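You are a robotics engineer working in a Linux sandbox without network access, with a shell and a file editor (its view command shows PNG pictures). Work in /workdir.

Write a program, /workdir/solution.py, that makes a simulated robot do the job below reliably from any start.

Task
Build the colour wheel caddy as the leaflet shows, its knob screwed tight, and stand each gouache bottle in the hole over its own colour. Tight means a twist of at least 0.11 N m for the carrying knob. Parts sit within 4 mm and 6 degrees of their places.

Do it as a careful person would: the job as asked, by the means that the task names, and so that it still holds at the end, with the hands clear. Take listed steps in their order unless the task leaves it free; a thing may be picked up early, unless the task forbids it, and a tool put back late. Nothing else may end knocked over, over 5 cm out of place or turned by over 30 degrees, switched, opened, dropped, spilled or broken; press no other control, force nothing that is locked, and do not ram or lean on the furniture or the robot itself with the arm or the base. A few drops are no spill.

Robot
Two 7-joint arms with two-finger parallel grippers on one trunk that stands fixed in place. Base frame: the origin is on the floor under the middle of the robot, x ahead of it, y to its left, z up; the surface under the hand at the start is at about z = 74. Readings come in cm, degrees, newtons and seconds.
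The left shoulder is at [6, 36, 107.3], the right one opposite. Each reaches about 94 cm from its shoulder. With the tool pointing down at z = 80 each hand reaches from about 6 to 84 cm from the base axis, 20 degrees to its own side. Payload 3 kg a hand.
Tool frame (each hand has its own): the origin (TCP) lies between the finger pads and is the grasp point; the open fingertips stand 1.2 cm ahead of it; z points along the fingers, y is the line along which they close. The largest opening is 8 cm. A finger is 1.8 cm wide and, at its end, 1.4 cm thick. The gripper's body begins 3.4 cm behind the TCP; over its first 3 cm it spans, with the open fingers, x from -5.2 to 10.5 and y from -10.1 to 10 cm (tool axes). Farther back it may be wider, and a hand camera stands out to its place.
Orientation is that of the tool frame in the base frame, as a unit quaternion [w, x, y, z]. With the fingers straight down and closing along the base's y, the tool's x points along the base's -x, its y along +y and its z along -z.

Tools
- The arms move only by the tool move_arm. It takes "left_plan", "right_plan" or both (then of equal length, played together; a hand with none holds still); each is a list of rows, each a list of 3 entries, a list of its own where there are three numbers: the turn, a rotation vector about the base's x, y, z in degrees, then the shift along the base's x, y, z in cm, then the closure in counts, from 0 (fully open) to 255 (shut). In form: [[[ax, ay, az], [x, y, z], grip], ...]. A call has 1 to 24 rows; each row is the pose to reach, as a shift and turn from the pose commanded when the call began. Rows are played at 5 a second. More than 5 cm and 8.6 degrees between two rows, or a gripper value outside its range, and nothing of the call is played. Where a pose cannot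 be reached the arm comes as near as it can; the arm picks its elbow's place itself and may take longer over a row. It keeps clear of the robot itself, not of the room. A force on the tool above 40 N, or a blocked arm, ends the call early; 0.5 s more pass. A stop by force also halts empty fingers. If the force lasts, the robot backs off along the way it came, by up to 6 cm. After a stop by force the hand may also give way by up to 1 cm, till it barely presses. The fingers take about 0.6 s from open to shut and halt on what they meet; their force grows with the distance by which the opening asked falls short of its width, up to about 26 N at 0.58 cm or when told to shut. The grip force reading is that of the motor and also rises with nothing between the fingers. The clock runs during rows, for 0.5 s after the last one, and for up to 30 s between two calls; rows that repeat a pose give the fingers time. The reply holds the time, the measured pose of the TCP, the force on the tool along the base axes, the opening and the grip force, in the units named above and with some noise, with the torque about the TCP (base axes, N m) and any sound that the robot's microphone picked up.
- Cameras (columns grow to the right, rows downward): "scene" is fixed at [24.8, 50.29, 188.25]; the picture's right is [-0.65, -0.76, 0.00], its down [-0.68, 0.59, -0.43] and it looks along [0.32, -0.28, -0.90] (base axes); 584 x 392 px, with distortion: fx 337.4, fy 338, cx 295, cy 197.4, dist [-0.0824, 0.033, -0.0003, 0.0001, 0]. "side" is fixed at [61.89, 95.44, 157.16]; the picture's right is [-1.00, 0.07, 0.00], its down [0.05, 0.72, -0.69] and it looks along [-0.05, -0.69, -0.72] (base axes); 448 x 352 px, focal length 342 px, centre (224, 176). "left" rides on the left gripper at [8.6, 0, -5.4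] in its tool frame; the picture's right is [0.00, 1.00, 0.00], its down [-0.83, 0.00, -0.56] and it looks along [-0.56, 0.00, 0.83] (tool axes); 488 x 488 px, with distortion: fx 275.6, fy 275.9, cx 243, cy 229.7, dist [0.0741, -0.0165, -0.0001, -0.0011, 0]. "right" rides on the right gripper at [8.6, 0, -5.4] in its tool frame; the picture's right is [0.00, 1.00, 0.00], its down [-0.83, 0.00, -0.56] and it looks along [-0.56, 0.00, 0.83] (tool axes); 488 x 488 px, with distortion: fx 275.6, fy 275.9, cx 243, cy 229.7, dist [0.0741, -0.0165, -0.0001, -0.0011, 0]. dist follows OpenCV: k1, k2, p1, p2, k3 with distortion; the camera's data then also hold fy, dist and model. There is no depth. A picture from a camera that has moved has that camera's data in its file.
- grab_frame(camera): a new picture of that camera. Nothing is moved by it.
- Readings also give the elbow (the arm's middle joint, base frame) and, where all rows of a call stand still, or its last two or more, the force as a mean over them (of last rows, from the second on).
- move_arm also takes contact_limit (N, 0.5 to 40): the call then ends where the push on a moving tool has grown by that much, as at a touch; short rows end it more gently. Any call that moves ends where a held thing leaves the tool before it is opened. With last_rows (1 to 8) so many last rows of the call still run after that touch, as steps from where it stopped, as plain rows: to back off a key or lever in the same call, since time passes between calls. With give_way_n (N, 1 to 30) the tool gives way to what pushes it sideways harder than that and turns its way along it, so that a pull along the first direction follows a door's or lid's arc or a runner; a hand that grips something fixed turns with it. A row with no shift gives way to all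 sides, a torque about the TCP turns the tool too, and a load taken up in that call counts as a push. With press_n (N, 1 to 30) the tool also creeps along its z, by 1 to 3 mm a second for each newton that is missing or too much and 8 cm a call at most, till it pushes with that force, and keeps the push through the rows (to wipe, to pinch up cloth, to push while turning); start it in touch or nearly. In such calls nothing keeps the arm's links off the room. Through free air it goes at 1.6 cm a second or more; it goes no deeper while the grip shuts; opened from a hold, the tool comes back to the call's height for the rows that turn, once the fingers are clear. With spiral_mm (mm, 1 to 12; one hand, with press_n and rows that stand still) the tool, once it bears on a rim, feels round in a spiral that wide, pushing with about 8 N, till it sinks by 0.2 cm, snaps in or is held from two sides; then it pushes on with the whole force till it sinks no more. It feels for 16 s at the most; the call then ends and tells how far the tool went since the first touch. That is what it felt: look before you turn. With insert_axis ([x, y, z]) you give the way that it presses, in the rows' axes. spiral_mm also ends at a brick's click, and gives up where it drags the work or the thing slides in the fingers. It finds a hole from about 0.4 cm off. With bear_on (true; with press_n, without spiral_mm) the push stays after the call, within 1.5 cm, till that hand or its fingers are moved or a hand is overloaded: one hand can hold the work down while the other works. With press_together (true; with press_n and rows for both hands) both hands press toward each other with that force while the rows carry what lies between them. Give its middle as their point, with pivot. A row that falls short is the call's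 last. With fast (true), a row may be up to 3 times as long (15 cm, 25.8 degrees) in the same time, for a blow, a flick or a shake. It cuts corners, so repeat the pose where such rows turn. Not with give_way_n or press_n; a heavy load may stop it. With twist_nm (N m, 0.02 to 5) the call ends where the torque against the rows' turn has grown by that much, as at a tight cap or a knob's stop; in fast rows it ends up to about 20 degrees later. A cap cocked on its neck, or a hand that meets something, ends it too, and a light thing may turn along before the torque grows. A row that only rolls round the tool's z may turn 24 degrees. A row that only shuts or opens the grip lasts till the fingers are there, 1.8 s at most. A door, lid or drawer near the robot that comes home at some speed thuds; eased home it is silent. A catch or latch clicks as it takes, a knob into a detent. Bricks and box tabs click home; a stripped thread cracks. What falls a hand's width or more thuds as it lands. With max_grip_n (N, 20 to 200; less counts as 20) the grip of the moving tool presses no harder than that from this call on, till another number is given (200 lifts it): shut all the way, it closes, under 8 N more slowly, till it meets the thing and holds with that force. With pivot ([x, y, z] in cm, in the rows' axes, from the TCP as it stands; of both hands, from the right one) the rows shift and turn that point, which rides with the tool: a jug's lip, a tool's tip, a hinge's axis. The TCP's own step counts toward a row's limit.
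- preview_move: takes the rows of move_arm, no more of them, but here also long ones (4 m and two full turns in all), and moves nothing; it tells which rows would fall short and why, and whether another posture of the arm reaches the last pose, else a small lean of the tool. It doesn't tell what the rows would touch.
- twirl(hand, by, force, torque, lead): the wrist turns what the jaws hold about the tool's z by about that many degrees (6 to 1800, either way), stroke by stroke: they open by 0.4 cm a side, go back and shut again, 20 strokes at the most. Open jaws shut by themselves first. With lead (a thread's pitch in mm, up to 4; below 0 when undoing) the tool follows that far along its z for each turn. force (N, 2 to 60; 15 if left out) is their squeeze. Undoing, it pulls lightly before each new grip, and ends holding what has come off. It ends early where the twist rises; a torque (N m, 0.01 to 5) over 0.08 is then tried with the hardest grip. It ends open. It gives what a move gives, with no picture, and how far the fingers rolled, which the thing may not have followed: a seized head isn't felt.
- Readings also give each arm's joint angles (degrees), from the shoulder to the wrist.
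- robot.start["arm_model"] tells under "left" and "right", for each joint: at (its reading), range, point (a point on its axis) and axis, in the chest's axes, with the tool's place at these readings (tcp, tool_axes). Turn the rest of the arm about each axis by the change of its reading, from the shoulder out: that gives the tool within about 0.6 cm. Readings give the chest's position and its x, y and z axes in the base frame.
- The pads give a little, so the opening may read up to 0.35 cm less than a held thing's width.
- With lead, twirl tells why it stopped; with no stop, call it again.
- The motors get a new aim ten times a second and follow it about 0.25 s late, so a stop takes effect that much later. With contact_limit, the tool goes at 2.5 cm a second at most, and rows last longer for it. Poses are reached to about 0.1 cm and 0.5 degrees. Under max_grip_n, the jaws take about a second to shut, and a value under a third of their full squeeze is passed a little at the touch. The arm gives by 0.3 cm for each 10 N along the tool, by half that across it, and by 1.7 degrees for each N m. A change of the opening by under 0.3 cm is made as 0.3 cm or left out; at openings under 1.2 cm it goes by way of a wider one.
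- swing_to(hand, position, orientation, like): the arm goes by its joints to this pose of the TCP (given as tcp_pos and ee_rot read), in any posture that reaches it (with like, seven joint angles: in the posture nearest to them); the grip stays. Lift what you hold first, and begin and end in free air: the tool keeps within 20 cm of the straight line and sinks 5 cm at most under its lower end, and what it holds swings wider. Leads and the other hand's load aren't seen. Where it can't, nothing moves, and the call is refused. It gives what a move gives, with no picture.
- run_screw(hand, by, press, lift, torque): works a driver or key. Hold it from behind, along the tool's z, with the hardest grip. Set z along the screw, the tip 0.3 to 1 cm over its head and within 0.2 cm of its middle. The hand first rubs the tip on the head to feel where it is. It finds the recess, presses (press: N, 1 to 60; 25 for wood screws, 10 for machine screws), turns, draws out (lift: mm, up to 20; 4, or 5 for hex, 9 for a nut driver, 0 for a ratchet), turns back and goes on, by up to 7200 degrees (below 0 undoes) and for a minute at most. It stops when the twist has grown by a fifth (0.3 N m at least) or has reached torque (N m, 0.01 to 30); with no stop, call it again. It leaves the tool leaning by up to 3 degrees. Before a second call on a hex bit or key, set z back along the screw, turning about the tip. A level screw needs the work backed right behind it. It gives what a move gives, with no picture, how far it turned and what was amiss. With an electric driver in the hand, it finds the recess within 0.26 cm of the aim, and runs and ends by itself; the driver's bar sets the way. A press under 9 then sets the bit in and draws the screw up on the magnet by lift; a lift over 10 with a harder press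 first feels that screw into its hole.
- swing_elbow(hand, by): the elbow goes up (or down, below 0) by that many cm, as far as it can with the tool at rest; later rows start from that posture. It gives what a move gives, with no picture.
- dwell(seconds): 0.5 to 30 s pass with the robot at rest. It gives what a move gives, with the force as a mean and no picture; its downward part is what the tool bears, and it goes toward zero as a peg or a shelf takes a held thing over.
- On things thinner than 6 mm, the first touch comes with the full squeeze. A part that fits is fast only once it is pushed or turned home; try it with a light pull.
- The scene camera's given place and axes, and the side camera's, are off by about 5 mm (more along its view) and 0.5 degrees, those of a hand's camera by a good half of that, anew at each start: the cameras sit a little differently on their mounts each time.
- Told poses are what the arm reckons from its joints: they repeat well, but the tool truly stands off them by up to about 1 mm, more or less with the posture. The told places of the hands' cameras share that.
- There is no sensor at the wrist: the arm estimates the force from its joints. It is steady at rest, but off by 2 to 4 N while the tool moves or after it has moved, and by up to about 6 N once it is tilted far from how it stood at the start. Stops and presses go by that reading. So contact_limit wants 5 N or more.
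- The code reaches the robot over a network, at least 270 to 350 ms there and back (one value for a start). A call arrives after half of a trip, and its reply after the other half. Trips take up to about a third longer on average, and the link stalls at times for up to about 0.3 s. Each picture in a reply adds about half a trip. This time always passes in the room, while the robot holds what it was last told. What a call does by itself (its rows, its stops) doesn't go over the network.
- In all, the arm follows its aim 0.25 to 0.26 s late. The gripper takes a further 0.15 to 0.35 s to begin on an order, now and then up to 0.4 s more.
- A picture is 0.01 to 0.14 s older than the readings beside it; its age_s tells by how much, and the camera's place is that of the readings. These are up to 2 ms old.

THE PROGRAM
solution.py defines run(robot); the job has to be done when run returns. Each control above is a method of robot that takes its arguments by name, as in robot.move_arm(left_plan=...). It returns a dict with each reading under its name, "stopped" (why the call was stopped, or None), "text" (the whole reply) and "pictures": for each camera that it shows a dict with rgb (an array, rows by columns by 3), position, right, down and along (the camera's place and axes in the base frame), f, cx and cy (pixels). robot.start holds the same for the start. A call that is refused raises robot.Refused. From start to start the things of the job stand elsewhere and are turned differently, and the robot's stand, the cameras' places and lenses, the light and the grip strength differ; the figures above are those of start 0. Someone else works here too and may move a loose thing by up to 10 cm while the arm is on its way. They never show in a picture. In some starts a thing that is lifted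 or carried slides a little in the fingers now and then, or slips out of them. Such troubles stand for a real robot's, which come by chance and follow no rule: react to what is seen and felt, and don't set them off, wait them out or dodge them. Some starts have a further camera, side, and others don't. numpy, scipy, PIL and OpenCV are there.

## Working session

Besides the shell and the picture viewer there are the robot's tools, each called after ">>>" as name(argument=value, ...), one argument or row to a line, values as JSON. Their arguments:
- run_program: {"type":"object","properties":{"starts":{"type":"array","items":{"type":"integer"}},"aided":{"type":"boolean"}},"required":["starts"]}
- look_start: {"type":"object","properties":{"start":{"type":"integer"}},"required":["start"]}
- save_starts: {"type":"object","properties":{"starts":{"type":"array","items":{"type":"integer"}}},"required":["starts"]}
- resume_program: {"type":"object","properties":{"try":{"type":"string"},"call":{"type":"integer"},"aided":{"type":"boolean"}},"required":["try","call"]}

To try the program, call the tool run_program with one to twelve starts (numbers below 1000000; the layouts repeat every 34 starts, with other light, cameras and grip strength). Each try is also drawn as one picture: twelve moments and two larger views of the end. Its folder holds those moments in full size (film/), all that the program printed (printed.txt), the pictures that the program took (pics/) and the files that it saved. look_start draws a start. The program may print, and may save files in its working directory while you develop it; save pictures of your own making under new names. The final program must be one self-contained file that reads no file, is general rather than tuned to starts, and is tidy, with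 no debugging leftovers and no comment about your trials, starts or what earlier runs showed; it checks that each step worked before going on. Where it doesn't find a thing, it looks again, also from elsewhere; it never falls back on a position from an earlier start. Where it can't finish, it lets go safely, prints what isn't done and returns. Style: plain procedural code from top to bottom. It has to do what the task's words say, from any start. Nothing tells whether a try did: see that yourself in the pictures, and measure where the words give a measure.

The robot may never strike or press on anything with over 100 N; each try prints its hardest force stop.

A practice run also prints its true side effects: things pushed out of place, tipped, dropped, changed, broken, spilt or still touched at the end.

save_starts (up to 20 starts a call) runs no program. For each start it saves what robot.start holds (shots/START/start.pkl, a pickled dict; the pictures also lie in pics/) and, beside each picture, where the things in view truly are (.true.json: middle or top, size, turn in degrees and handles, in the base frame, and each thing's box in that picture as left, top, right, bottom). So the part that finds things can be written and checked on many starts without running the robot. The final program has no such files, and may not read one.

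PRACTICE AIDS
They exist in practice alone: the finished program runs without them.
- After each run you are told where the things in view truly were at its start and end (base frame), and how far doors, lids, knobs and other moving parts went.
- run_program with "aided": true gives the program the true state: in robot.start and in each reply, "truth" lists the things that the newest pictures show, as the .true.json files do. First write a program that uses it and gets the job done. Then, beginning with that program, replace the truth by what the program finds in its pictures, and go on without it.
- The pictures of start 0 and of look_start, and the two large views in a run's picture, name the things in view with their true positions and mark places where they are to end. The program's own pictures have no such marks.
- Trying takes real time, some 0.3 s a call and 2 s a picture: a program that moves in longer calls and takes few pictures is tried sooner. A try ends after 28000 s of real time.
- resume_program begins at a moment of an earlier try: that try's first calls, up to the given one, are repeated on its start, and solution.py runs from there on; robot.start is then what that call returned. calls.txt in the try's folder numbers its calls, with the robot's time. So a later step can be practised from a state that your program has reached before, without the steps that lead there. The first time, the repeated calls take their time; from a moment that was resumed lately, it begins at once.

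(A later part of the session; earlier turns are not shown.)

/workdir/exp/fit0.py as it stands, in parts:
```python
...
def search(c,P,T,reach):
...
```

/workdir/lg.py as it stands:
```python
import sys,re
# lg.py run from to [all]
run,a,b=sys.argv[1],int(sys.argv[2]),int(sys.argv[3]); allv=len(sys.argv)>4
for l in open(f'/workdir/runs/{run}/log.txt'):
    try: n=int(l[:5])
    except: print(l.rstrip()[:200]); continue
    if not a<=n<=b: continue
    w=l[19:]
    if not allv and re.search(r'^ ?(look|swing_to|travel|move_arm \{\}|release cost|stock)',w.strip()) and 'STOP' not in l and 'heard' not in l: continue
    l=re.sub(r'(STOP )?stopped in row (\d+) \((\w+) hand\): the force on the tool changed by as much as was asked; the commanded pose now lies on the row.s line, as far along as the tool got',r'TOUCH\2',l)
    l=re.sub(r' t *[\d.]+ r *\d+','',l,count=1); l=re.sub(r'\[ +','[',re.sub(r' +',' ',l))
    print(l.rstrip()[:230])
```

```bash
cd /workdir && python3 lg.py 038_start209 330 398 | cut -c1-170 | head -70; python3 lg.py 038_start209 472 540 | cut -c1-170 | grep -E "feel|stroke|PLAN|grip"
```

```text
 336 follow knob None [46.1 -18.06 78.14] moved [0.17 -0.33 0.11] tilt 0.0 score 0.53
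 336 PLAN knob None [46.1 -18.06 78.14] tilt 0 left ((5.2, 0, 0, 1.8), (255)) cost 1.3 knob [66.82 13.9 83.55] 0.0
 340 follow knob None [46.14 -17.9 78.17] moved [0.04 0.15 0.03] tilt 0.0 score 0.66
 342 follow knob None [46.15 -17.9 78.09] moved [0.01 0.01 -0.08] tilt 0.0 score 0.61
 343 move_arm {'contact_limit': 9} l [46.16, -17.95, 79.92] F [-0.2, 1.2, 3.2] w 5.21
 344 at grip [0.01 0.01 -0.03] 0.57 tcp err [0.01 -0.05 -0.11]
 349 hold knob same 0.95
 352 hold knob same 0.83
 352 plate [-0.03 -0.07 0.03] -0.05 score 0.95 212
 352 base [-0.01 -0.03 0.03] -0.03 score 0.89 59
 353 move_arm {'contact_limit': 8} l [66.88, 13.96, 92.12] F [-1.8, 0.7, -1.0] w 3.56
 354 move_arm {'contact_limit': 8} l [66.75, 13.82, 91.12] F [-1.1, 2.2, 0.6] w 3.56
 355 hold knob same 0.86
 355 plate [-0.01 -0.01 -0. ] -0.00 score 0.94 197
 355 base [0.01 0.02 -0.01] 0.05 score 0.91 63
 356 move_arm {'contact_limit': 8} l [66.88, 13.76, 90.65] F [0.8, 2.5, 1.5] w 3.56
 357 move_arm {'contact_limit': 8} l [66.89, 13.89, 90.25] F [2.2, 1.8, 2.6] w 3.56
 358 move_arm {'contact_limit': 6} l [66.86, 13.92, 89.97] F [2.1, 2.1, 1.7] w 3.56 TOUCH7
 359 move_arm {'contact_limit': 6} l [66.84, 13.93, 89.75] F [-1.5, 2.7, 2.1] w 3.56 TOUCH6
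 360 move_arm {'contact_limit': 6} l [66.84, 13.92, 89.75] F [-1.7, 2.7, 2.4] w 3.56 TOUCH5
 360 feel [0. 0. 0.] at [-0.01 0.1 1.03] tool [-0.1 0.03] [-1.7, 2.7, 2.4]
 363 move_arm {'contact_limit': 6} l [66.84, 13.87, 89.76] F [1.2, 0.0, -0.4] w 3.53 TOUCH6
 364 move_arm {'contact_limit': 6} l [66.84, 13.87, 89.76] F [1.4, 0.0, -0.2] w 3.53 TOUCH3
 364 feel [0.02 -0.02 0. ] at [-0.01 0.05 1.04] tool [-0.05 0.01] [1.4, 0.0, -0.2]
 367 move_arm {'contact_limit': 6} l [66.71, 13.7, 89.78] F [-0.7, -2.0, 2.0] w 3.53 TOUCH6
 368 move_arm {'contact_limit': 6} l [66.71, 13.7, 89.78] F [1.1, -0.7, 1.6] w 3.53 TOUCH5
 368 feel [-0.06 -0.02 0. ] at [-0.14 -0.12 1.06] tool [0.05 -0.18] [1.1, -0.7, 1.6]
 371 move_arm {'contact_limit': 6} l [66.91, 13.94, 89.77] F [0.7, -0.7, 1.5] w 3.53 TOUCH7
 372 move_arm {'contact_limit': 6} l [66.91, 13.94, 89.77] F [0.8, -1.0, 1.4] w 3.53 TOUCH4
 372 feel [0.08 0.02 0. ] at [0.06 0.12 1.05] tool [-0.09 0.1 ] [0.8, -1.0, 1.4]
 375 move_arm {'contact_limit': 6} l [66.81, 13.77, 89.85] F [0.8, -0.7, 0.9] w 3.5 TOUCH6
 376 move_arm {'contact_limit': 6} l [66.81, 13.77, 89.85] F [0.9, -0.6, 0.7] w 3.5 TOUCH3
 376 feel [0. -0.08 0. ] at [-0.04 -0.05 1.13] tool [0.03 -0.06] [0.9, -0.6, 0.7]
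 379 move_arm {'contact_limit': 6} l [66.93, 13.72, 90.18] F [0.3, -1.1, 0.3] w 3.5 TOUCH5
 379 feel [0.06 -0.04 0. ] at [0.08 -0.1 1.46] tool [0.12 0.03] [0.3, -1.1, 0.3]
 382 move_arm {'contact_limit': 6} l [66.81, 13.81, 89.86] F [0.7, -1.0, 1.5] w 3.47 TOUCH10
 383 move_arm {'contact_limit': 6} l [66.81, 13.81, 89.86] F [0.6, -1.1, 1.3] w 3.47 TOUCH5
 383 feel [-0.1 0.04 0. ] at [-0.04 -0.01 1.14] tool [-0.01 -0.04] [0.6, -1.1, 1.3]
 386 move_arm {'contact_limit': 6} l [66.9, 13.81, 90.19] F [-0.1, 0.3, -0.4] w 3.47 TOUCH4
 386 feel [0.06 0.04 0. ] at [0.05 -0.01 1.47] tool [0.03 0.04] [-0.1, 0.3, -0.4]
 389 move_arm {'contact_limit': 6} l [66.71, 13.78, 90.19] F [0.5, -0.5, 0.7] w 3.47 TOUCH7
 390 move_arm {'contact_limit': 6} l [66.68, 13.75, 90.18] F [0.0, -0.6, 0.9] w 3.47 TOUCH4
 390 feel [-0.14 -0.02 0. ] at [-0.17 -0.07 1.46] tool [-0. -0.18] [0.0, -0.6, 0.9]
 394 hold knob same -0.24
 394 hold knob SLID 0.28 [0.05 0.02 0.26] turn [0.14 -0.46 0. ] score 0.63/0.60 gain 0.30/-0.20
 394 plate [-0.09 0.17 -0.02] 0.78 score 0.94 222
 394 base [-0.07 0.13 -0.02] 0.67 score 0.84 63
 395 move_arm {'contact_limit': 8} l [66.79, 13.92, 92.34] F [0.3, -1.4, -0.6] w 3.47
 396 move_arm {'contact_limit': 8} l [66.77, 13.85, 91.28] F [0.4, -1.4, 0.6] w 3.47
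 397 hold knob same 0.88
 397 plate [-0.03 0.03 0.02] 0.10 score 0.95 203
 397 base [0. -0.01 0.01] 0.07 score 0.87 64
 398 move_arm {'contact_limit': 8} l [66.8, 13.86, 90.98] F [1.4, -2.6, 0.2] w 3.47
 496 PLAN knob None [42.72 -17.41 76.17] tilt 81 right ((5.1, 68, 0.48, 2.0), (180)) cost 6.7 None [44. -14. 74.6] 0.0
 503 at grip [0.01 0.03 0.03] 0.49 tcp err [-0.01 -0.04 0.07]
 521 PLAN knob None [44.13 -13.95 77.47] tilt 0 right ((5.2, 0, 0, 1.8), (75)) cost 0.3 knob [66.58 14.01 83.53] 0.0
 529 at grip [0.01 0.01 -0.04] 0.53 tcp err [-0.05 -0.03 -0.01]
```

```bash
cd /workdir && cat > kn.py <<'E'
import glob,re,sys
for r in sorted(glob.glob('runs/0[23]*/log.txt')):
    if r[5:8]<sys.argv[1]: continue
    on=False; out=[]
    for l in open(r):
        if 'PLAN' in l:
            on = re.search(r'PLAN knob.*cost [\d.]+ knob',l) is not None
            if on: out.append('|')
        if on and ' feel ' in l:
            m=re.findall(r'\[([^\]]*)\]',l); out.append(m[1].split()[2])
        if on and 'SLID' in l: out.append('S'+l.split('SLID')[1].split()[0])
    if out: print(r.split('/')[1],' '.join(out))
E
python3 kn.py 030
```

```text
031_start31 | 0.42
032_start113 | 0.77
032_start29 | 0.53
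032_start33 | 0.42
032_start34 | 1.24 0.73
032_start38 | 0.46
032_start43 | 0.7
032_start46 | 0.86 0.85
032_start50 | | 0.54
032_start53 | 0.7
032_start54 | 0.47
032_start65 | 0.39
032_start96 | 0.51
033_start130 | 0.57
033_start35 | 0.74
033_start36 | 0.55
033_start37 | 0.71
033_start49 | 0.65
033_start68 | 0.75
033_start72 | 1.27 0.76
033_start76 | 0.38
033_start79 | 0.79
033_start80 | 0.75
033_start87 |
034_start142 | | | 0.58
034_start154 | |
034_start157 | |
035_start141 |
035_start145 | S0.27 | | 0.76
035_start158 | | | | 0.47
036_start137 | | | 0.55
036_start138 | | | 0.52
036_start139 | | | 0.83
036_start150 | | | 0.68
036_start153 | | | 0.53
036_start154 | | | 0.65
037_start149 | 0.66
038_start204 | 0.57
038_start205 | 0.77
038_start206 | 0.95 0.94 0.59
038_start207 | 0.66
038_start208 | 0.44
038_start209 | 1.03 1.04 1.06 1.05 1.13 1.46 1.14 1.47 1.46 S0.28 0.9 0.88 0.89 0.89 0.9 0.89 1.19 1.25 1.23 | | 0.77
038_start210 | 1.2 1.2 1.2 1.19 1.16 0.85 0.86 0.88 0.88 S0.17 1.37 1.35 1.35 1.37 1.37 1.36 1.37 1.38 1.36 | 0.64
038_start211 | 0.49
038_start212 | 0.5
038_start213 | 0.74
038_start214 | 0.47
038_start215 | S1.92 0.69
```

```bash
cd /workdir && python3 lg.py 038_start209 466 560 all | cut -c1-170 | grep -v -E "look|travel" | head -90; cat pm.py
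```

```text
 466 swing_to {'hand': 'left'} l [66.82, 14.15, 98.17] F [0.1, -0.6, 0.3] w 7.98
 467 plate [-0.18 -0.03 -0.01] -0.14 score 0.90 710
 467 base [-0.19 -0. -0.01] -0.69 score 0.88 217
 467 seated? plate [0.01 -0.03 0. ] tilt 0.1 score 0.91 697
 467 follow bottle purple [78.4 -14.26 80.21] moved [-0.03 -0.14 0.13] tilt 0.0 score 0.77
 467 follow bottle blue [85.22 8.68 80.21] moved [0.08 -0.03 -0.01] tilt 0.0 score 0.78
 467 follow bottle green [46.1 0.04 79.65] moved [0.07 -0.02 -0.1 ] tilt 0.0 score 0.83
 467 follow knob None [46.11 -17.98 77.99] moved [-0.03 -0.12 -0.06] tilt 0.0 score 0.77
 467 seated? knob [1.3 0.35 -0.23] tilt 20.6 score 0.26 185
 467 stock bottle teal 191 [70.72 -8.89 80.45] tilt 0 score 0.76
 467 stock bottle orange 27 [76.97 -5.87 80.2 ] tilt 0 score 0.79
 467 stock bottle yellow 49 [79.68 -22.03 80.43] tilt 0 score 0.77
 467 stock bottle red 13 [85.91 -15.81 80.21] tilt 0 score 0.76
 467 stock bottle purple 267 [78.4 -14.26 80.21] tilt 0 score 0.77
 467 stock bottle blue 234 [85.22 8.68 80.21] tilt 0 score 0.78
 467 stock bottle pink 336 [93.18 -31.54 76.22] tilt 90 score 0.81
 467 stock bottle green 117 [46.1 0.04 79.65] tilt 0 score 0.83
 467 stock knob None 0 [46.11 -17.98 77.99] tilt 0 score 0.77
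 467 CHECKPOINT ['plate']
 467 PLAN knob None [46.11 -17.98 77.99] tilt 0 right ((5.2, 0, 0, 1.8), (75)) cost 0.7 knob [66.57 14.01 83.54] 0.0
 468 swing_to {'hand': 'left'}
 469 swing_to {'hand': 'right'} r [46.07, -17.96, 89.41] F [2.0, 0.1, -1.1] w 7.98
 470 follow knob None [46.05 -18.07 78.19] moved [-0.06 -0.09 0.2 ] tilt 0.0 score 0.73
 470 follow bottle green [46.1 0.25 79.54] moved [-0. 0.21 -0.1 ] tilt 0.0 score 0.84
 471 move_arm {} r [46.04, -18.09, 83.67] F [0.4, 1.2, 0.1] w 5.29
 472 MISHAP the knob is not where it was at call 472
 472 CHECKPOINT ['plate']
 473 move_arm {} r [46.04, -18.09, 83.67] F [0.6, 1.35, -0.06] w 7.98
 474 move_arm {} r [46.06, -18.04, 89.15] F [-0.1, 1.0, -1.6] w 7.98
 475 swing_to {'hand': 'right'} r [44.79, -15.6, 100.26] F [0.1, 1.5, -1.6] w 7.98
 477 swing_to {'hand': 'right'} r [44.82, -20.31, 100.22] F [0.3, 0.3, -0.4] w 7.98
 479 swing_to {'hand': 'right'} r [51.07, -26.47, 102.14] F [-0.6, 0.6, 0.8] w 7.98
 481 swing_to {'hand': 'right'} r [48.78, -17.94, 100.21] F [-0.9, 1.6, 0.1] w 7.98
 483 swing_to {'hand': 'right'}
 484 swing_to {'hand': 'left'} l [66.46, 14.03, 98.14] F [-0.7, -0.3, 1.3] w 7.98
 486 swing_to {'hand': 'left'} l [66.63, 13.91, 98.19] F [0.2, 1.3, 2.4] w 7.98
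 488 swing_to {'hand': 'left'} l [66.65, 14.14, 98.23] F [1.6, -0.1, -0.3] w 7.98
 489 plate [0.02 -0.03 -0.01] 0.54 score 0.89 696
 489 base [0.01 0. -0.01] -0.03 score 0.88 206
 489 seated? plate [0.01 -0.03 0. ] tilt 0.0 score 0.89 696
 489 follow bottle purple [78.39 -14.24 80.21] moved [-0.01 0.02 0. ] tilt 0.0 score 0.77
 489 follow bottle blue [85.21 8.69 80.19] moved [-0. 0.01 -0.02] tilt 0.0 score 0.78
 489 follow bottle green [46.09 0.05 79.65] moved [-0. -0.2 0.1] tilt 0.0 score 0.83
 489 follow knob None [46.21 -18. 78.34] moved [0.15 0.07 0.15] tilt 0.0 score 0.16
 489 seated? knob [1.26 0.35 -0.22] tilt 20.7 score 0.27 187
 489 knob merits [(([42.7, -17.4, 76.2]), 81, (0.76))]
 489 stock bottle teal 191 [70.72 -8.89 80.45] tilt 0 score 0.76
 489 stock bottle orange 27 [76.97 -5.87 80.2 ] tilt 0 score 0.79
 489 stock bottle yellow 49 [79.68 -22.03 80.43] tilt 0 score 0.77
 489 stock bottle red 13 [85.91 -15.81 80.21] tilt 0 score 0.76
 489 stock bottle purple 267 [78.39 -14.24 80.21] tilt 0 score 0.77
 489 stock bottle blue 234 [85.21 8.69 80.19] tilt 0 score 0.78
 489 stock bottle pink 336 [93.18 -31.54 76.22] tilt 90 score 0.81
 489 stock bottle green 117 [46.09 0.05 79.65] tilt 0 score 0.83
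 489 stock knob None 0 [42.7 -17.38 76.18] tilt 81 score 0.77
 489 CHECKPOINT ['plate']
 490 swing_to {'hand': 'left'}
 491 swing_to {'hand': 'right'} r [43.3, -18.42, 91.17] F [0.1, 1.4, -0.1] w 7.98
 493 swing_to {'hand': 'right'} r [43.28, -16.33, 91.21] F [0.1, 0.1, -1.7] w 7.98
 495 swing_to {'hand': 'right'} r [41.53, -17.4, 91.22] F [0.4, 0.7, 0.3] w 7.98
 496 follow knob None [42.72 -17.41 76.17] moved [0.02 -0.03 -0.02] tilt 81.0 score 0.76
 496 PLAN knob None [42.72 -17.41 76.17] tilt 81 right ((5.1, 68, 0.48, 2.0), (180)) cost 6.7 None [44. -14. 74.6] 0.0
 497 swing_to {'hand': 'right'} r [43.75, -15.99, 89.35] F [0.1, -0.1, 0.3] w 7.98
 498 move_arm {} r [43.67, -16.02, 86.52] F [-0.2, 1.3, 1.0] w 7.98
 499 follow knob None [42.64 -17.44 76.14] moved [-0.08 -0.03 -0.03] tilt 80.6 score 0.66
 500 move_arm {} r [43.73, -15.99, 80.46] F [0.0, 0.1, 0.6] w 5.38
 501 follow knob None [42.66 -17.46 76.19] moved [0.02 -0.02 0.05] tilt 81.0 score 0.59
 502 move_arm {'contact_limit': 9} r [43.67, -16.08, 77.02] F [-0.2, 1.1, 0.1] w 5.38
 503 at grip [0.01 0.03 0.03] 0.49 tcp err [-0.01 -0.04 0.07]
 504 move_arm {} r [43.7, -16.09, 76.95] F [0.18, 1.27, 0.29] w 3.47
 506 move_arm {} r [43.66, -16.05, 78.97] F [0.9, 1.3, -1.2] w 3.47
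 507 move_arm {} r [43.65, -16.04, 82.93] F [1.8, 0.5, -1.0] w 3.47
 508 hold knob same 0.61
 508 hold knob 0.01 [0. 0. 0.01] turn [0.01 0.02 0.03] score 0.49/0.48 gain 0.02/0.02
 508 release cost 0.66
 509 move_arm {} r [43.69, -16.05, 90.7] F [-0.1, 0.0, -1.1] w 3.47
 510 swing_to {'hand': 'right'} r [44.57, -14.04, 93.14] F [0.0, -1.0, 0.6] w 3.47
 511 move_arm {} r [44.64, -14.01, 84.66] F [0.7, -0.1, 1.6] w 3.47
 512 hold knob same 0.23
 512 hold knob 0.15 [-0.13 -0. 0.05] turn [0.06 -0.14 0.13] score 0.67/0.48 gain 0.25/0.04
 513 move_arm {'contact_limit': 7} r [44.68, -14.13, 82.71] F [0.9, 1.5, -0.3] w 3.47
 514 hold knob same 0.22
 514 hold knob 0.16 [-0.14 -0. 0.05] turn [0.05 -0.12 0.11] score 0.67/0.48 gain 0.24/0.04
 515 move_arm {'contact_limit': 7} r [44.54, -14.02, 80.34] F [-0.1, 0.7, 1.6] w 3.47
 516 move_arm {'contact_limit': 6} r [44.55, -14.04, 79.59] F [0.8, -0.4, 3.3] w 3.47 TOUCH10
 517 move_arm {'contact_limit': 6} r [44.56, -14.03, 79.59] F [0.5, -0.2, 2.8] w 3.47 TOUCH3
 517 touch down [-0.05 0.02 -0.07]
 518 move_arm {} r [44.55, -14.03, 79.6] F [0.84, -0.22, 2.07] w 4.48
 519 move_arm {} r [44.59, -14.02, 82.06] F [0.0, 0.8, 2.0] w 4.48
 520 move_arm {} r [44.63, -14.02, 86.54] F [0.1, -0.6, 1.4] w 4.48
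import sys,cv2,numpy as np,glob,os
# pm.py run x0 y0 x1 y1 zoom calls...
run=sys.argv[1]; x0,y0,x1,y1=map(int,sys.argv[2:6]); z=float(sys.argv[6]); ims=[]
looks=[int(l[:5]) for l in open(f'/workdir/runs/{run}/log.txt') if ' look ' in l]
pics=sorted(glob.glob(f'/workdir/runs/{run}/pics/*.png'),key=lambda f:int(os.path.basename(f).split('_')[0]))[-len(looks):]
for n in sys.argv[7:]:
    k=int(np.argmin(np.abs(np.array(looks)-int(n))))
    im=cv2.resize(cv2.imread(pics[k])[y0:y1,x0:x1],None,fx=z,fy=z,interpolation=cv2.INTER_CUBIC); cv2.putText(im,str(looks[k]),(3,14),0,.5,(255,255,255)); ims.append(im)
c=min(len(ims),max(1,1300//ims[0].shape[1]))
while len(ims)%c: ims.append(0*ims[0])
cv2.imwrite('/workdir/v/m.png',np.vstack([np.hstack(ims[i:i+c]) for i in range(0,len(ims),c)]))
```

```bash
cd /workdir && python3 pm.py 038_start209 0 0 488 488 1 470 472 && echo ok
```

```text
ok
```

View /workdir/v/m.png

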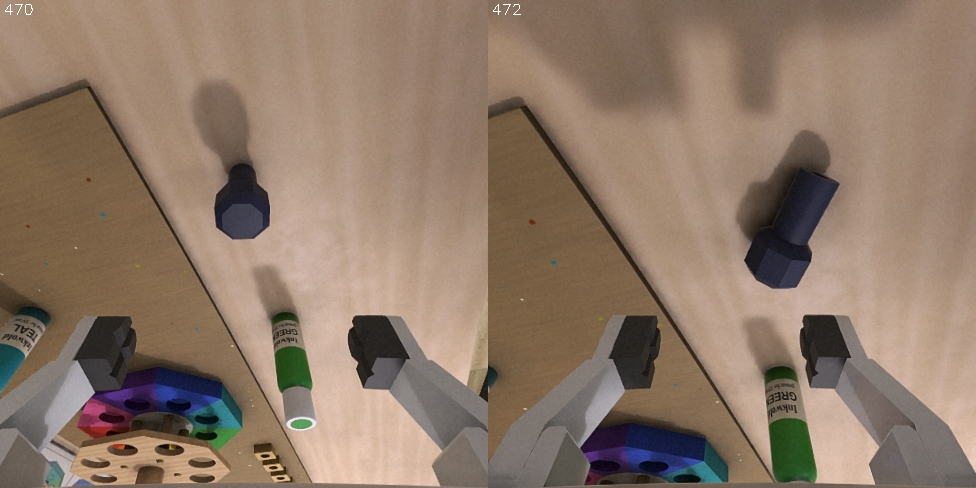

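```bash
cd /workdir && cat src/e_stock.py
```

```text
# ---------------------------------------------------------------- what is where

def kind_of(slot):
    return "bottle" if slot in HUE else slot.split()[0]


def seat(slot):
    """The place of a part in the caddy."""
    if slot in HUE:
        local = polar(BOTTLE_RING, 45 * list(HUE).index(slot)) - POCKET_DEPTH * UP
    elif slot in PILLARS:
        local = polar(PIN_RING, 45 + 90 * PILLARS.index(slot)) - PEG * UP
    else:
        local = (PILLAR_BODY + PLATE_THICK + BOSS * (slot == "knob")) * UP
    return make(kind_of(slot), point_on(state["base"], local), state["base"]["R"], slot=slot, score=0.8)


def caddy():
    return [state["base"]] + [seat(slot) for slot in state["built"]] if state["base"] else []


def others(*things):
    return [t for t in all_things() if not any(t is u or t.get("slot", 0) == u.get("slot", 1) for u in things)]


def loose(kind):
    return [t for t in state["loose"] if t["kind"] == kind]


def lacking(kind):
    return sum(kind_of(slot) == kind for slot in SLOTS if slot not in state["built"]) - len(loose(kind))


def on_base(thing):
    return norm(flat(middle(thing) - state["base"]["c"])) < BASE_APOTHEM + 7 * (thing["kind"] == "plate")


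def stray_plates():
    """The loose plate, if it lies on the base or the pillars."""
    return [plate for plate in loose("plate") if on_base(plate)]


def forget(thing):
    state["loose"] = [t for t in state["loose"] if t is not thing]


def is_there(thing, views, rest):
    """Whether the views bear out a fitted thing."""
    if thing["kind"] == "bottle" and tilt(thing) > 30:
        paint = max(mean_likeness(side_colours(thing, views, rest, *band), thing["paint"]) for band in ((0.3, 0.9), (4.6, 6.8)))
        return thing["score"] > 0.33 and paint > (0.12 if thing["score"] > 0.52 else 0.4)
    if thing["kind"] == "pillar":
        floats = tilt(thing) < 3 and thing["c"][2] > support(middle(thing)) + 0.9
        return thing["score"] > 0.36 and not floats and solid_distance(middle(thing)[None], solids_of(rest))[0] > 0.3
    return thing["score"] > 0.42


def in_sight(thing, views):
    ends = point_on(thing, [[0, 0, 0.3], [0, 0, length(thing["kind"]) / 2], [0, 0, length(thing["kind"])]])
    solids = solids_of(others(thing))
    return [v for v in views if sees(v, ends, solids).sum() > 1 and norm(camera(v)[0] - ends[1]) < 48]


def support(points):
    """The height of the ground, or of the top of what is built, under some points."""
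    top = (seat("plate") if "plate" in state["built"] else state["base"])["c"]
    return np.where((norm(flat(points - top)) < BASE_APOTHEM) & (points[..., 2] > top[2] - 1), top[2], ground(points))


def laid_flat(thing):
    """A pillar or bottle that seems to lie on a level top, put exactly there."""
    centre, radius = middle(thing), state["scale"] * max(r for _, _, r in STACK[thing["kind"]])
    if thing["kind"] == "knob" or abs(tilt(thing) - 90) > 3 or abs(centre[2] - support(centre) - radius) > 0.25:
        return thing
    R = turn_onto(thing["R"][:, 2], flat(thing["R"][:, 2]))
    return dict(thing, c=flat(centre) + (support(centre) + radius) * UP + R @ (thing["c"] - centre), R=R @ thing["R"])


def follow(thing, views, slack=0.6):
    """Bring a loose thing's pose up to date; false if it is no longer there."""
    rest = others(thing)
    again = refine(thing, views, rest, slack)
    again = polish(again, views, rest) if len(views) > 2 or thing["kind"] == "bottle" and tilt(thing) < 8 else again
    if not is_there(again, views, rest) and tilt(thing) > 30:
        across = unit(np.cross(thing["R"][:, 2], UP))
        seeds = [dict(thing, c=thing["c"] + k * across) for k in (-2.4, -1.2, 1.2, 2.4)]
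        again = max((refine(seed, views, rest, 0.9) for seed in seeds), key=lambda t: t["score"])
    note("follow", thing["kind"], thing.get("paint"), middle(again), "moved", middle(again) - middle(thing), "tilt %.1f score %.2f" % (tilt(again), again["score"]), truth_error(again))  #D
    if is_there(again, views, rest):
        thing.update(laid_flat(again))
    return is_there(again, views, rest)


def name_bottles():
    """Give each loose bottle one of the paints that are still to be placed; green and teal tell how far all hues are off."""
    bottles, paints = loose("bottle"), [p for p in HUE if p not in state["built"]]
    for bottle in bottles:
        state["tints"].update({p: wrap(bottle["hue"] - HUE[p]) for p in ("green", "teal") if abs(wrap(bottle["hue"] - HUE[p])) < 15})
    tint = 0.4 * sum(state["tints"].values())
    misfit = np.array([[wrap(b["hue"] - tint - HUE[p]) ** 2 for p in paints] for b in bottles]).reshape(len(bottles), len(paints))
    named = {i: paints[k] for i, k in zip(*linear_sum_assignment(np.minimum(misfit, 30 ** 2))) if misfit[i, k] < 20 ** 2}
    for i, bottle in enumerate(bottles):
        bottle["paint"] = named.get(i)
        if i not in named:
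            forget(bottle)


def add_bottles(bottles, views):
    for bottle in bottles:
        state["loose"].append(dict(bottle, hue=bottle_hue(bottle, views, all_things())))
    name_bottles()


def unseen_paints():
    return set(HUE) - {bottle["paint"] for bottle in loose("bottle")} - set(state["built"])


def caddy_floor():
    """The top of what is built, as a floor that a dropped part may lie on."""
    floor = support(GRID + 200 * UP)
    return np.where(floor > ground(GRID), floor, np.inf)


def find_lacking(views, floors):
    if lacking("plate") and views:
        state["loose"] += find_plate(views, all_things())
    for floor in floors:
        if lacking("bottle"):
            add_bottles(find_standing_bottles(views, all_things(), floor), views)
        for paint in sorted(HUE, key=lambda p: p not in unseen_paints()):
            if any(abs(wrap(HUE[p] - HUE[paint])) < 40 for p in unseen_paints()):
                add_bottles(find_lying_bottle(views, all_things(), floor, paint), views)
        if lacking("knob"):
            state["loose"] += find_knob(views, all_things(), floor)
    if lacking("pillar"):
        found = sorted((p for floor in floors for p in find_pillars(views, all_things(), floor)), key=lambda p: -p["score"])
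        note("pillar scores", [(middle(p)[:2].round(), round(tilt(p)), round(p["score"], 2)) for p in found[:7]])  #D
        found = [p for p in found if p["score"] > 0.48 - 0.04 * state["surveys"] and is_there(p, views, all_things())
                 and all(norm(middle(p) - place) > 1 for place in state["no pillar"])]
        state["loose"] += found[:lacking("pillar")]


def take_stock(views, dropped=False):
    """Check the known loose things against the views, and search the views for those that lack."""
    for thing in list(state["loose"]):
        if len(in_sight(thing, views)) > 1 and not follow(thing, views):
            forget(thing)
    if dropped and views:
        find_in_seats(views)
    if views:
        find_lacking(views, [desk_floor()] + [caddy_floor()] * dropped)
    for thing in state["loose"]:  #D
        note("stock", thing["kind"], thing.get("paint"), "%.0f" % (thing.get("hue") or 0), middle(thing), "tilt %.0f score %.2f" % (tilt(thing), thing["score"]), truth_error(thing))  #D


def sweep(hand, places, yaw, pitch):
    """Pictures from those of some places over the desk that the hand can get to."""
    R = tool_axes(yaw, pitch)
    P = np.array([[x, y, state["desk"] + 29] for x, y in places], float)
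    views, fine = [], np.isfinite(pose_costs(hand, P, np.tile(R, (len(P), 1, 1)), 8, all_things()))
    make_way_for(hand)
    widen(hand)
    for place in P[fine]:
        travel(hand, place, R)
        views.append(look(hand))
    return views


def survey(turned=0):
    """Pictures of the whole desk, taken along the board; each round looks from other places."""
    board, views = state["board"], []
    shift = (0, 7, -6)[turned % 3]
    for hand in HANDS:
        columns = [c for c in np.arange(-52, 53, 17) + shift if (point_on(board, [0, c, 0])[1] > 2) == (hand == "left")]
        rows = [(v + shift / 2, u) for k, u in enumerate(columns) for v in (-27, -9, 8)[::1 - 2 * (k % 2)]]
        places = [(board["c"] + board["R"] @ [v, u, 0])[:2] for v, u in rows]
        if places:
            views += sweep(hand, places, (0, -25, 25)[turned % 3] * SIDE[hand], 5)
    return views


def set_up():
    """Find the base and the furniture, calibrate both hand cameras and take stock of the parts."""
    state.update(base=None, leaflet=None, loose=[], tints={}, desk=DESK_HEIGHT, scale=0.97, eye={h: np.zeros(6) for h in HANDS},
                 calibrated={h: False for h in HANDS}, white={h: np.array([215.0, 195, 170]) for h in HANDS})
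    views = sweep("left", [(46, 42), (66, 42), (66, 18), (48, 10)], 0, 10)
    views += sweep("right", [(48, -10), (66, -6), (66, -30), (46, -30)], 0, 10)
    base = find_base(views)
    if not base:
        views += sweep("right", [(58, -18), (56, 4)], 25, 0) + sweep("left", [(56, 30), (58, 6)], -25, 0)
        base = find_base(views)
    if not base:
        raise RuntimeError("the base was not found")
    for hand in HANDS:
        state["base"] = base
        own = [v for v in views if v["hand"] == hand] + look_at(base["c"], 5, [hand], 26)
        base = calibrate(hand, own, base, hand == HANDS[0])
    state["base"], state["desk"] = base, base["c"][2] - BASE_THICK * state["scale"] - BOARD_THICK
    find_furniture(views)
    views += survey()
    find_furniture(views)
    take_stock(views)
    find_cloth(views, all_things())
    dump("survey", views)  #D
    while state["surveys"] < 2 and any(lacking(kind_of(slot)) for slot in SLOTS):
        state["surveys"] += 1
        views += survey(state["surveys"])
        take_stock(views)


def search():
    """Look all over the desk, from new places each time, for a thing that has gone missing."""
    state["surveys"] += 1
    take_stock(survey(state["surveys"]), dropped=True)


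def measure_caddy(views, carried=()):
    """Bring the poses of the base and of the plate on it up to date; false if they are not where they were."""
    base, reaches = state["base"], (12, 8, 5, 3, 2, 2)
    if "plate" in state["built"]:
        plate = seat("plate")
        found = fit(plate, views, [0.5, 0.5, 0.15], [0, 0, 4], reaches, solids_of(others(plate) + list(carried)))
        note("plate", found["c"] - plate["c"], "%.2f" % wrap(heading(found["R"][:, 0]) - heading(plate["R"][:, 0])), "score %.2f" % found["score"], found["seen"])  #D
        if found["score"] < 0.55:
            return False
        seed = dict(base, c=base["c"] + found["c"] - plate["c"], R=found["R"])
        base = fit(seed, views, [0.1, 0.1, 0.03], [0, 0, 1], (4, 3, 2), solids_of(all_things()[1:] + list(carried)))
        base, state["plate"] = base if base["score"] > 0.6 else dict(seed, score=1), found
    else:
        base = fit(base, views, [0.5, 0.5, 0.15], [0, 0, 4], reaches, solids_of(all_things()[1:] + list(carried)))
    note("base", base["c"] - state["base"]["c"], "%.2f" % wrap(heading(base["R"][:, 0]) - heading(state["base"]["R"][:, 0])), "score %.2f" % base["score"], base["seen"], truth_error(base))  #D
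    if base["score"] > 0.45:
        state["base"] = base
    return base["score"] > 0.45


def fit_at_seat(slot, views):
    part = seat(slot)
    twist, solids = [3, 3, 3 * (slot == "plate")], solids_of(others(part))
    home = fit(part, views, [0.2, 0.2, 0.1], twist, (5, 3, 2, 2), solids)
    seeds = [dict(part, c=part["c"] + rise * UP) for rise in (0, 0.8, 1.6)]
    if home["score"] < 0.6 and part["kind"] in ("pillar", "knob"):
        seeds += [dict(part, R=turn(polar(lean, way))) for lean in (8, 15, 22) for way in range(0, 360, 480 // lean)]
    found = best_fit(seeds, views, [0.2, 0.2, 0.4], twist, (7, 5, 3, 2, 2), solids)
    found = home if home["score"] > 0.9 * found["score"] else found
    note("seated?", slot, middle(found) - middle(part), "tilt %.1f score %.2f" % (tilt(found), found["score"]), found["seen"], truth_error(found))  #D
    return make(part["kind"], found["c"], found["R"], score=found["score"], seen=found["seen"])


def sits(thing, slot):
    off = middle(thing) - middle(seat(slot))
    return norm(flat(off)) < 0.36 and abs(off[2]) < (1.2 if slot == "knob" else 0.36) and tilt(thing) < 5


def check_seat(slot, views):
    """Whether the views show a part at its place; if not, it counts as loose again."""
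    found = fit_at_seat(slot, views)
    if found["seen"] < 30 or found["score"] > 0.4 and sits(found, slot):
        return True
    note("NOT SEATED", slot)  #D
    dump("unseated", views)  #D
    state["built"].remove(slot)
    if found["score"] > 0.5:
        state["loose"].append(dict(found, hue=HUE.get(slot)))
        name_bottles()
    return False


def find_in_seats(views):
    """Look for a lost part in the caddy's open seats; one that is home counts as built unless it fell there."""
    slots = next((step for step in STEPS[:3] if not set(step) <= set(state["built"])), HUE)
    for slot in [s for s in slots if s not in state["built"]]:
        found = fit_at_seat(slot, views)
        if not lacking(kind_of(slot)) or found["score"] < 0.55 or found["seen"] < 60:
            continue
        if slot in HUE:
            found["hue"] = bottle_hue(found, views, all_things())
        state["loose"].append(found)
        name_bottles()
        if found["kind"] not in ("knob", state["fallen"]) and found.get("paint", slot) == slot and sits(found, slot):
            forget(found)
            state["built"].append(slot)


def check_caddy():
    """Look the caddy over: find it again if it was moved, and check the parts that show."""
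    views = look_at(state["base"]["c"] + 3 * UP, 3, height=29)
    if not measure_caddy(views):
        views += look_at(state["base"]["c"], 4, height=36)
        state["base"] = find_base(views) or state["base"]
        if not measure_caddy(views) and "plate" in state["built"]:
            check_seat("plate", views)
        if not measure_caddy(views):
            raise RuntimeError("the caddy was not found again")
    fixed = PILLARS * bool("plate" in state["built"] or stray_plates()) + ("plate", "knob") * state["tight"]
    for slot in [s for s in state["built"] if s not in fixed]:
        check_seat(slot, views)
    return views
```

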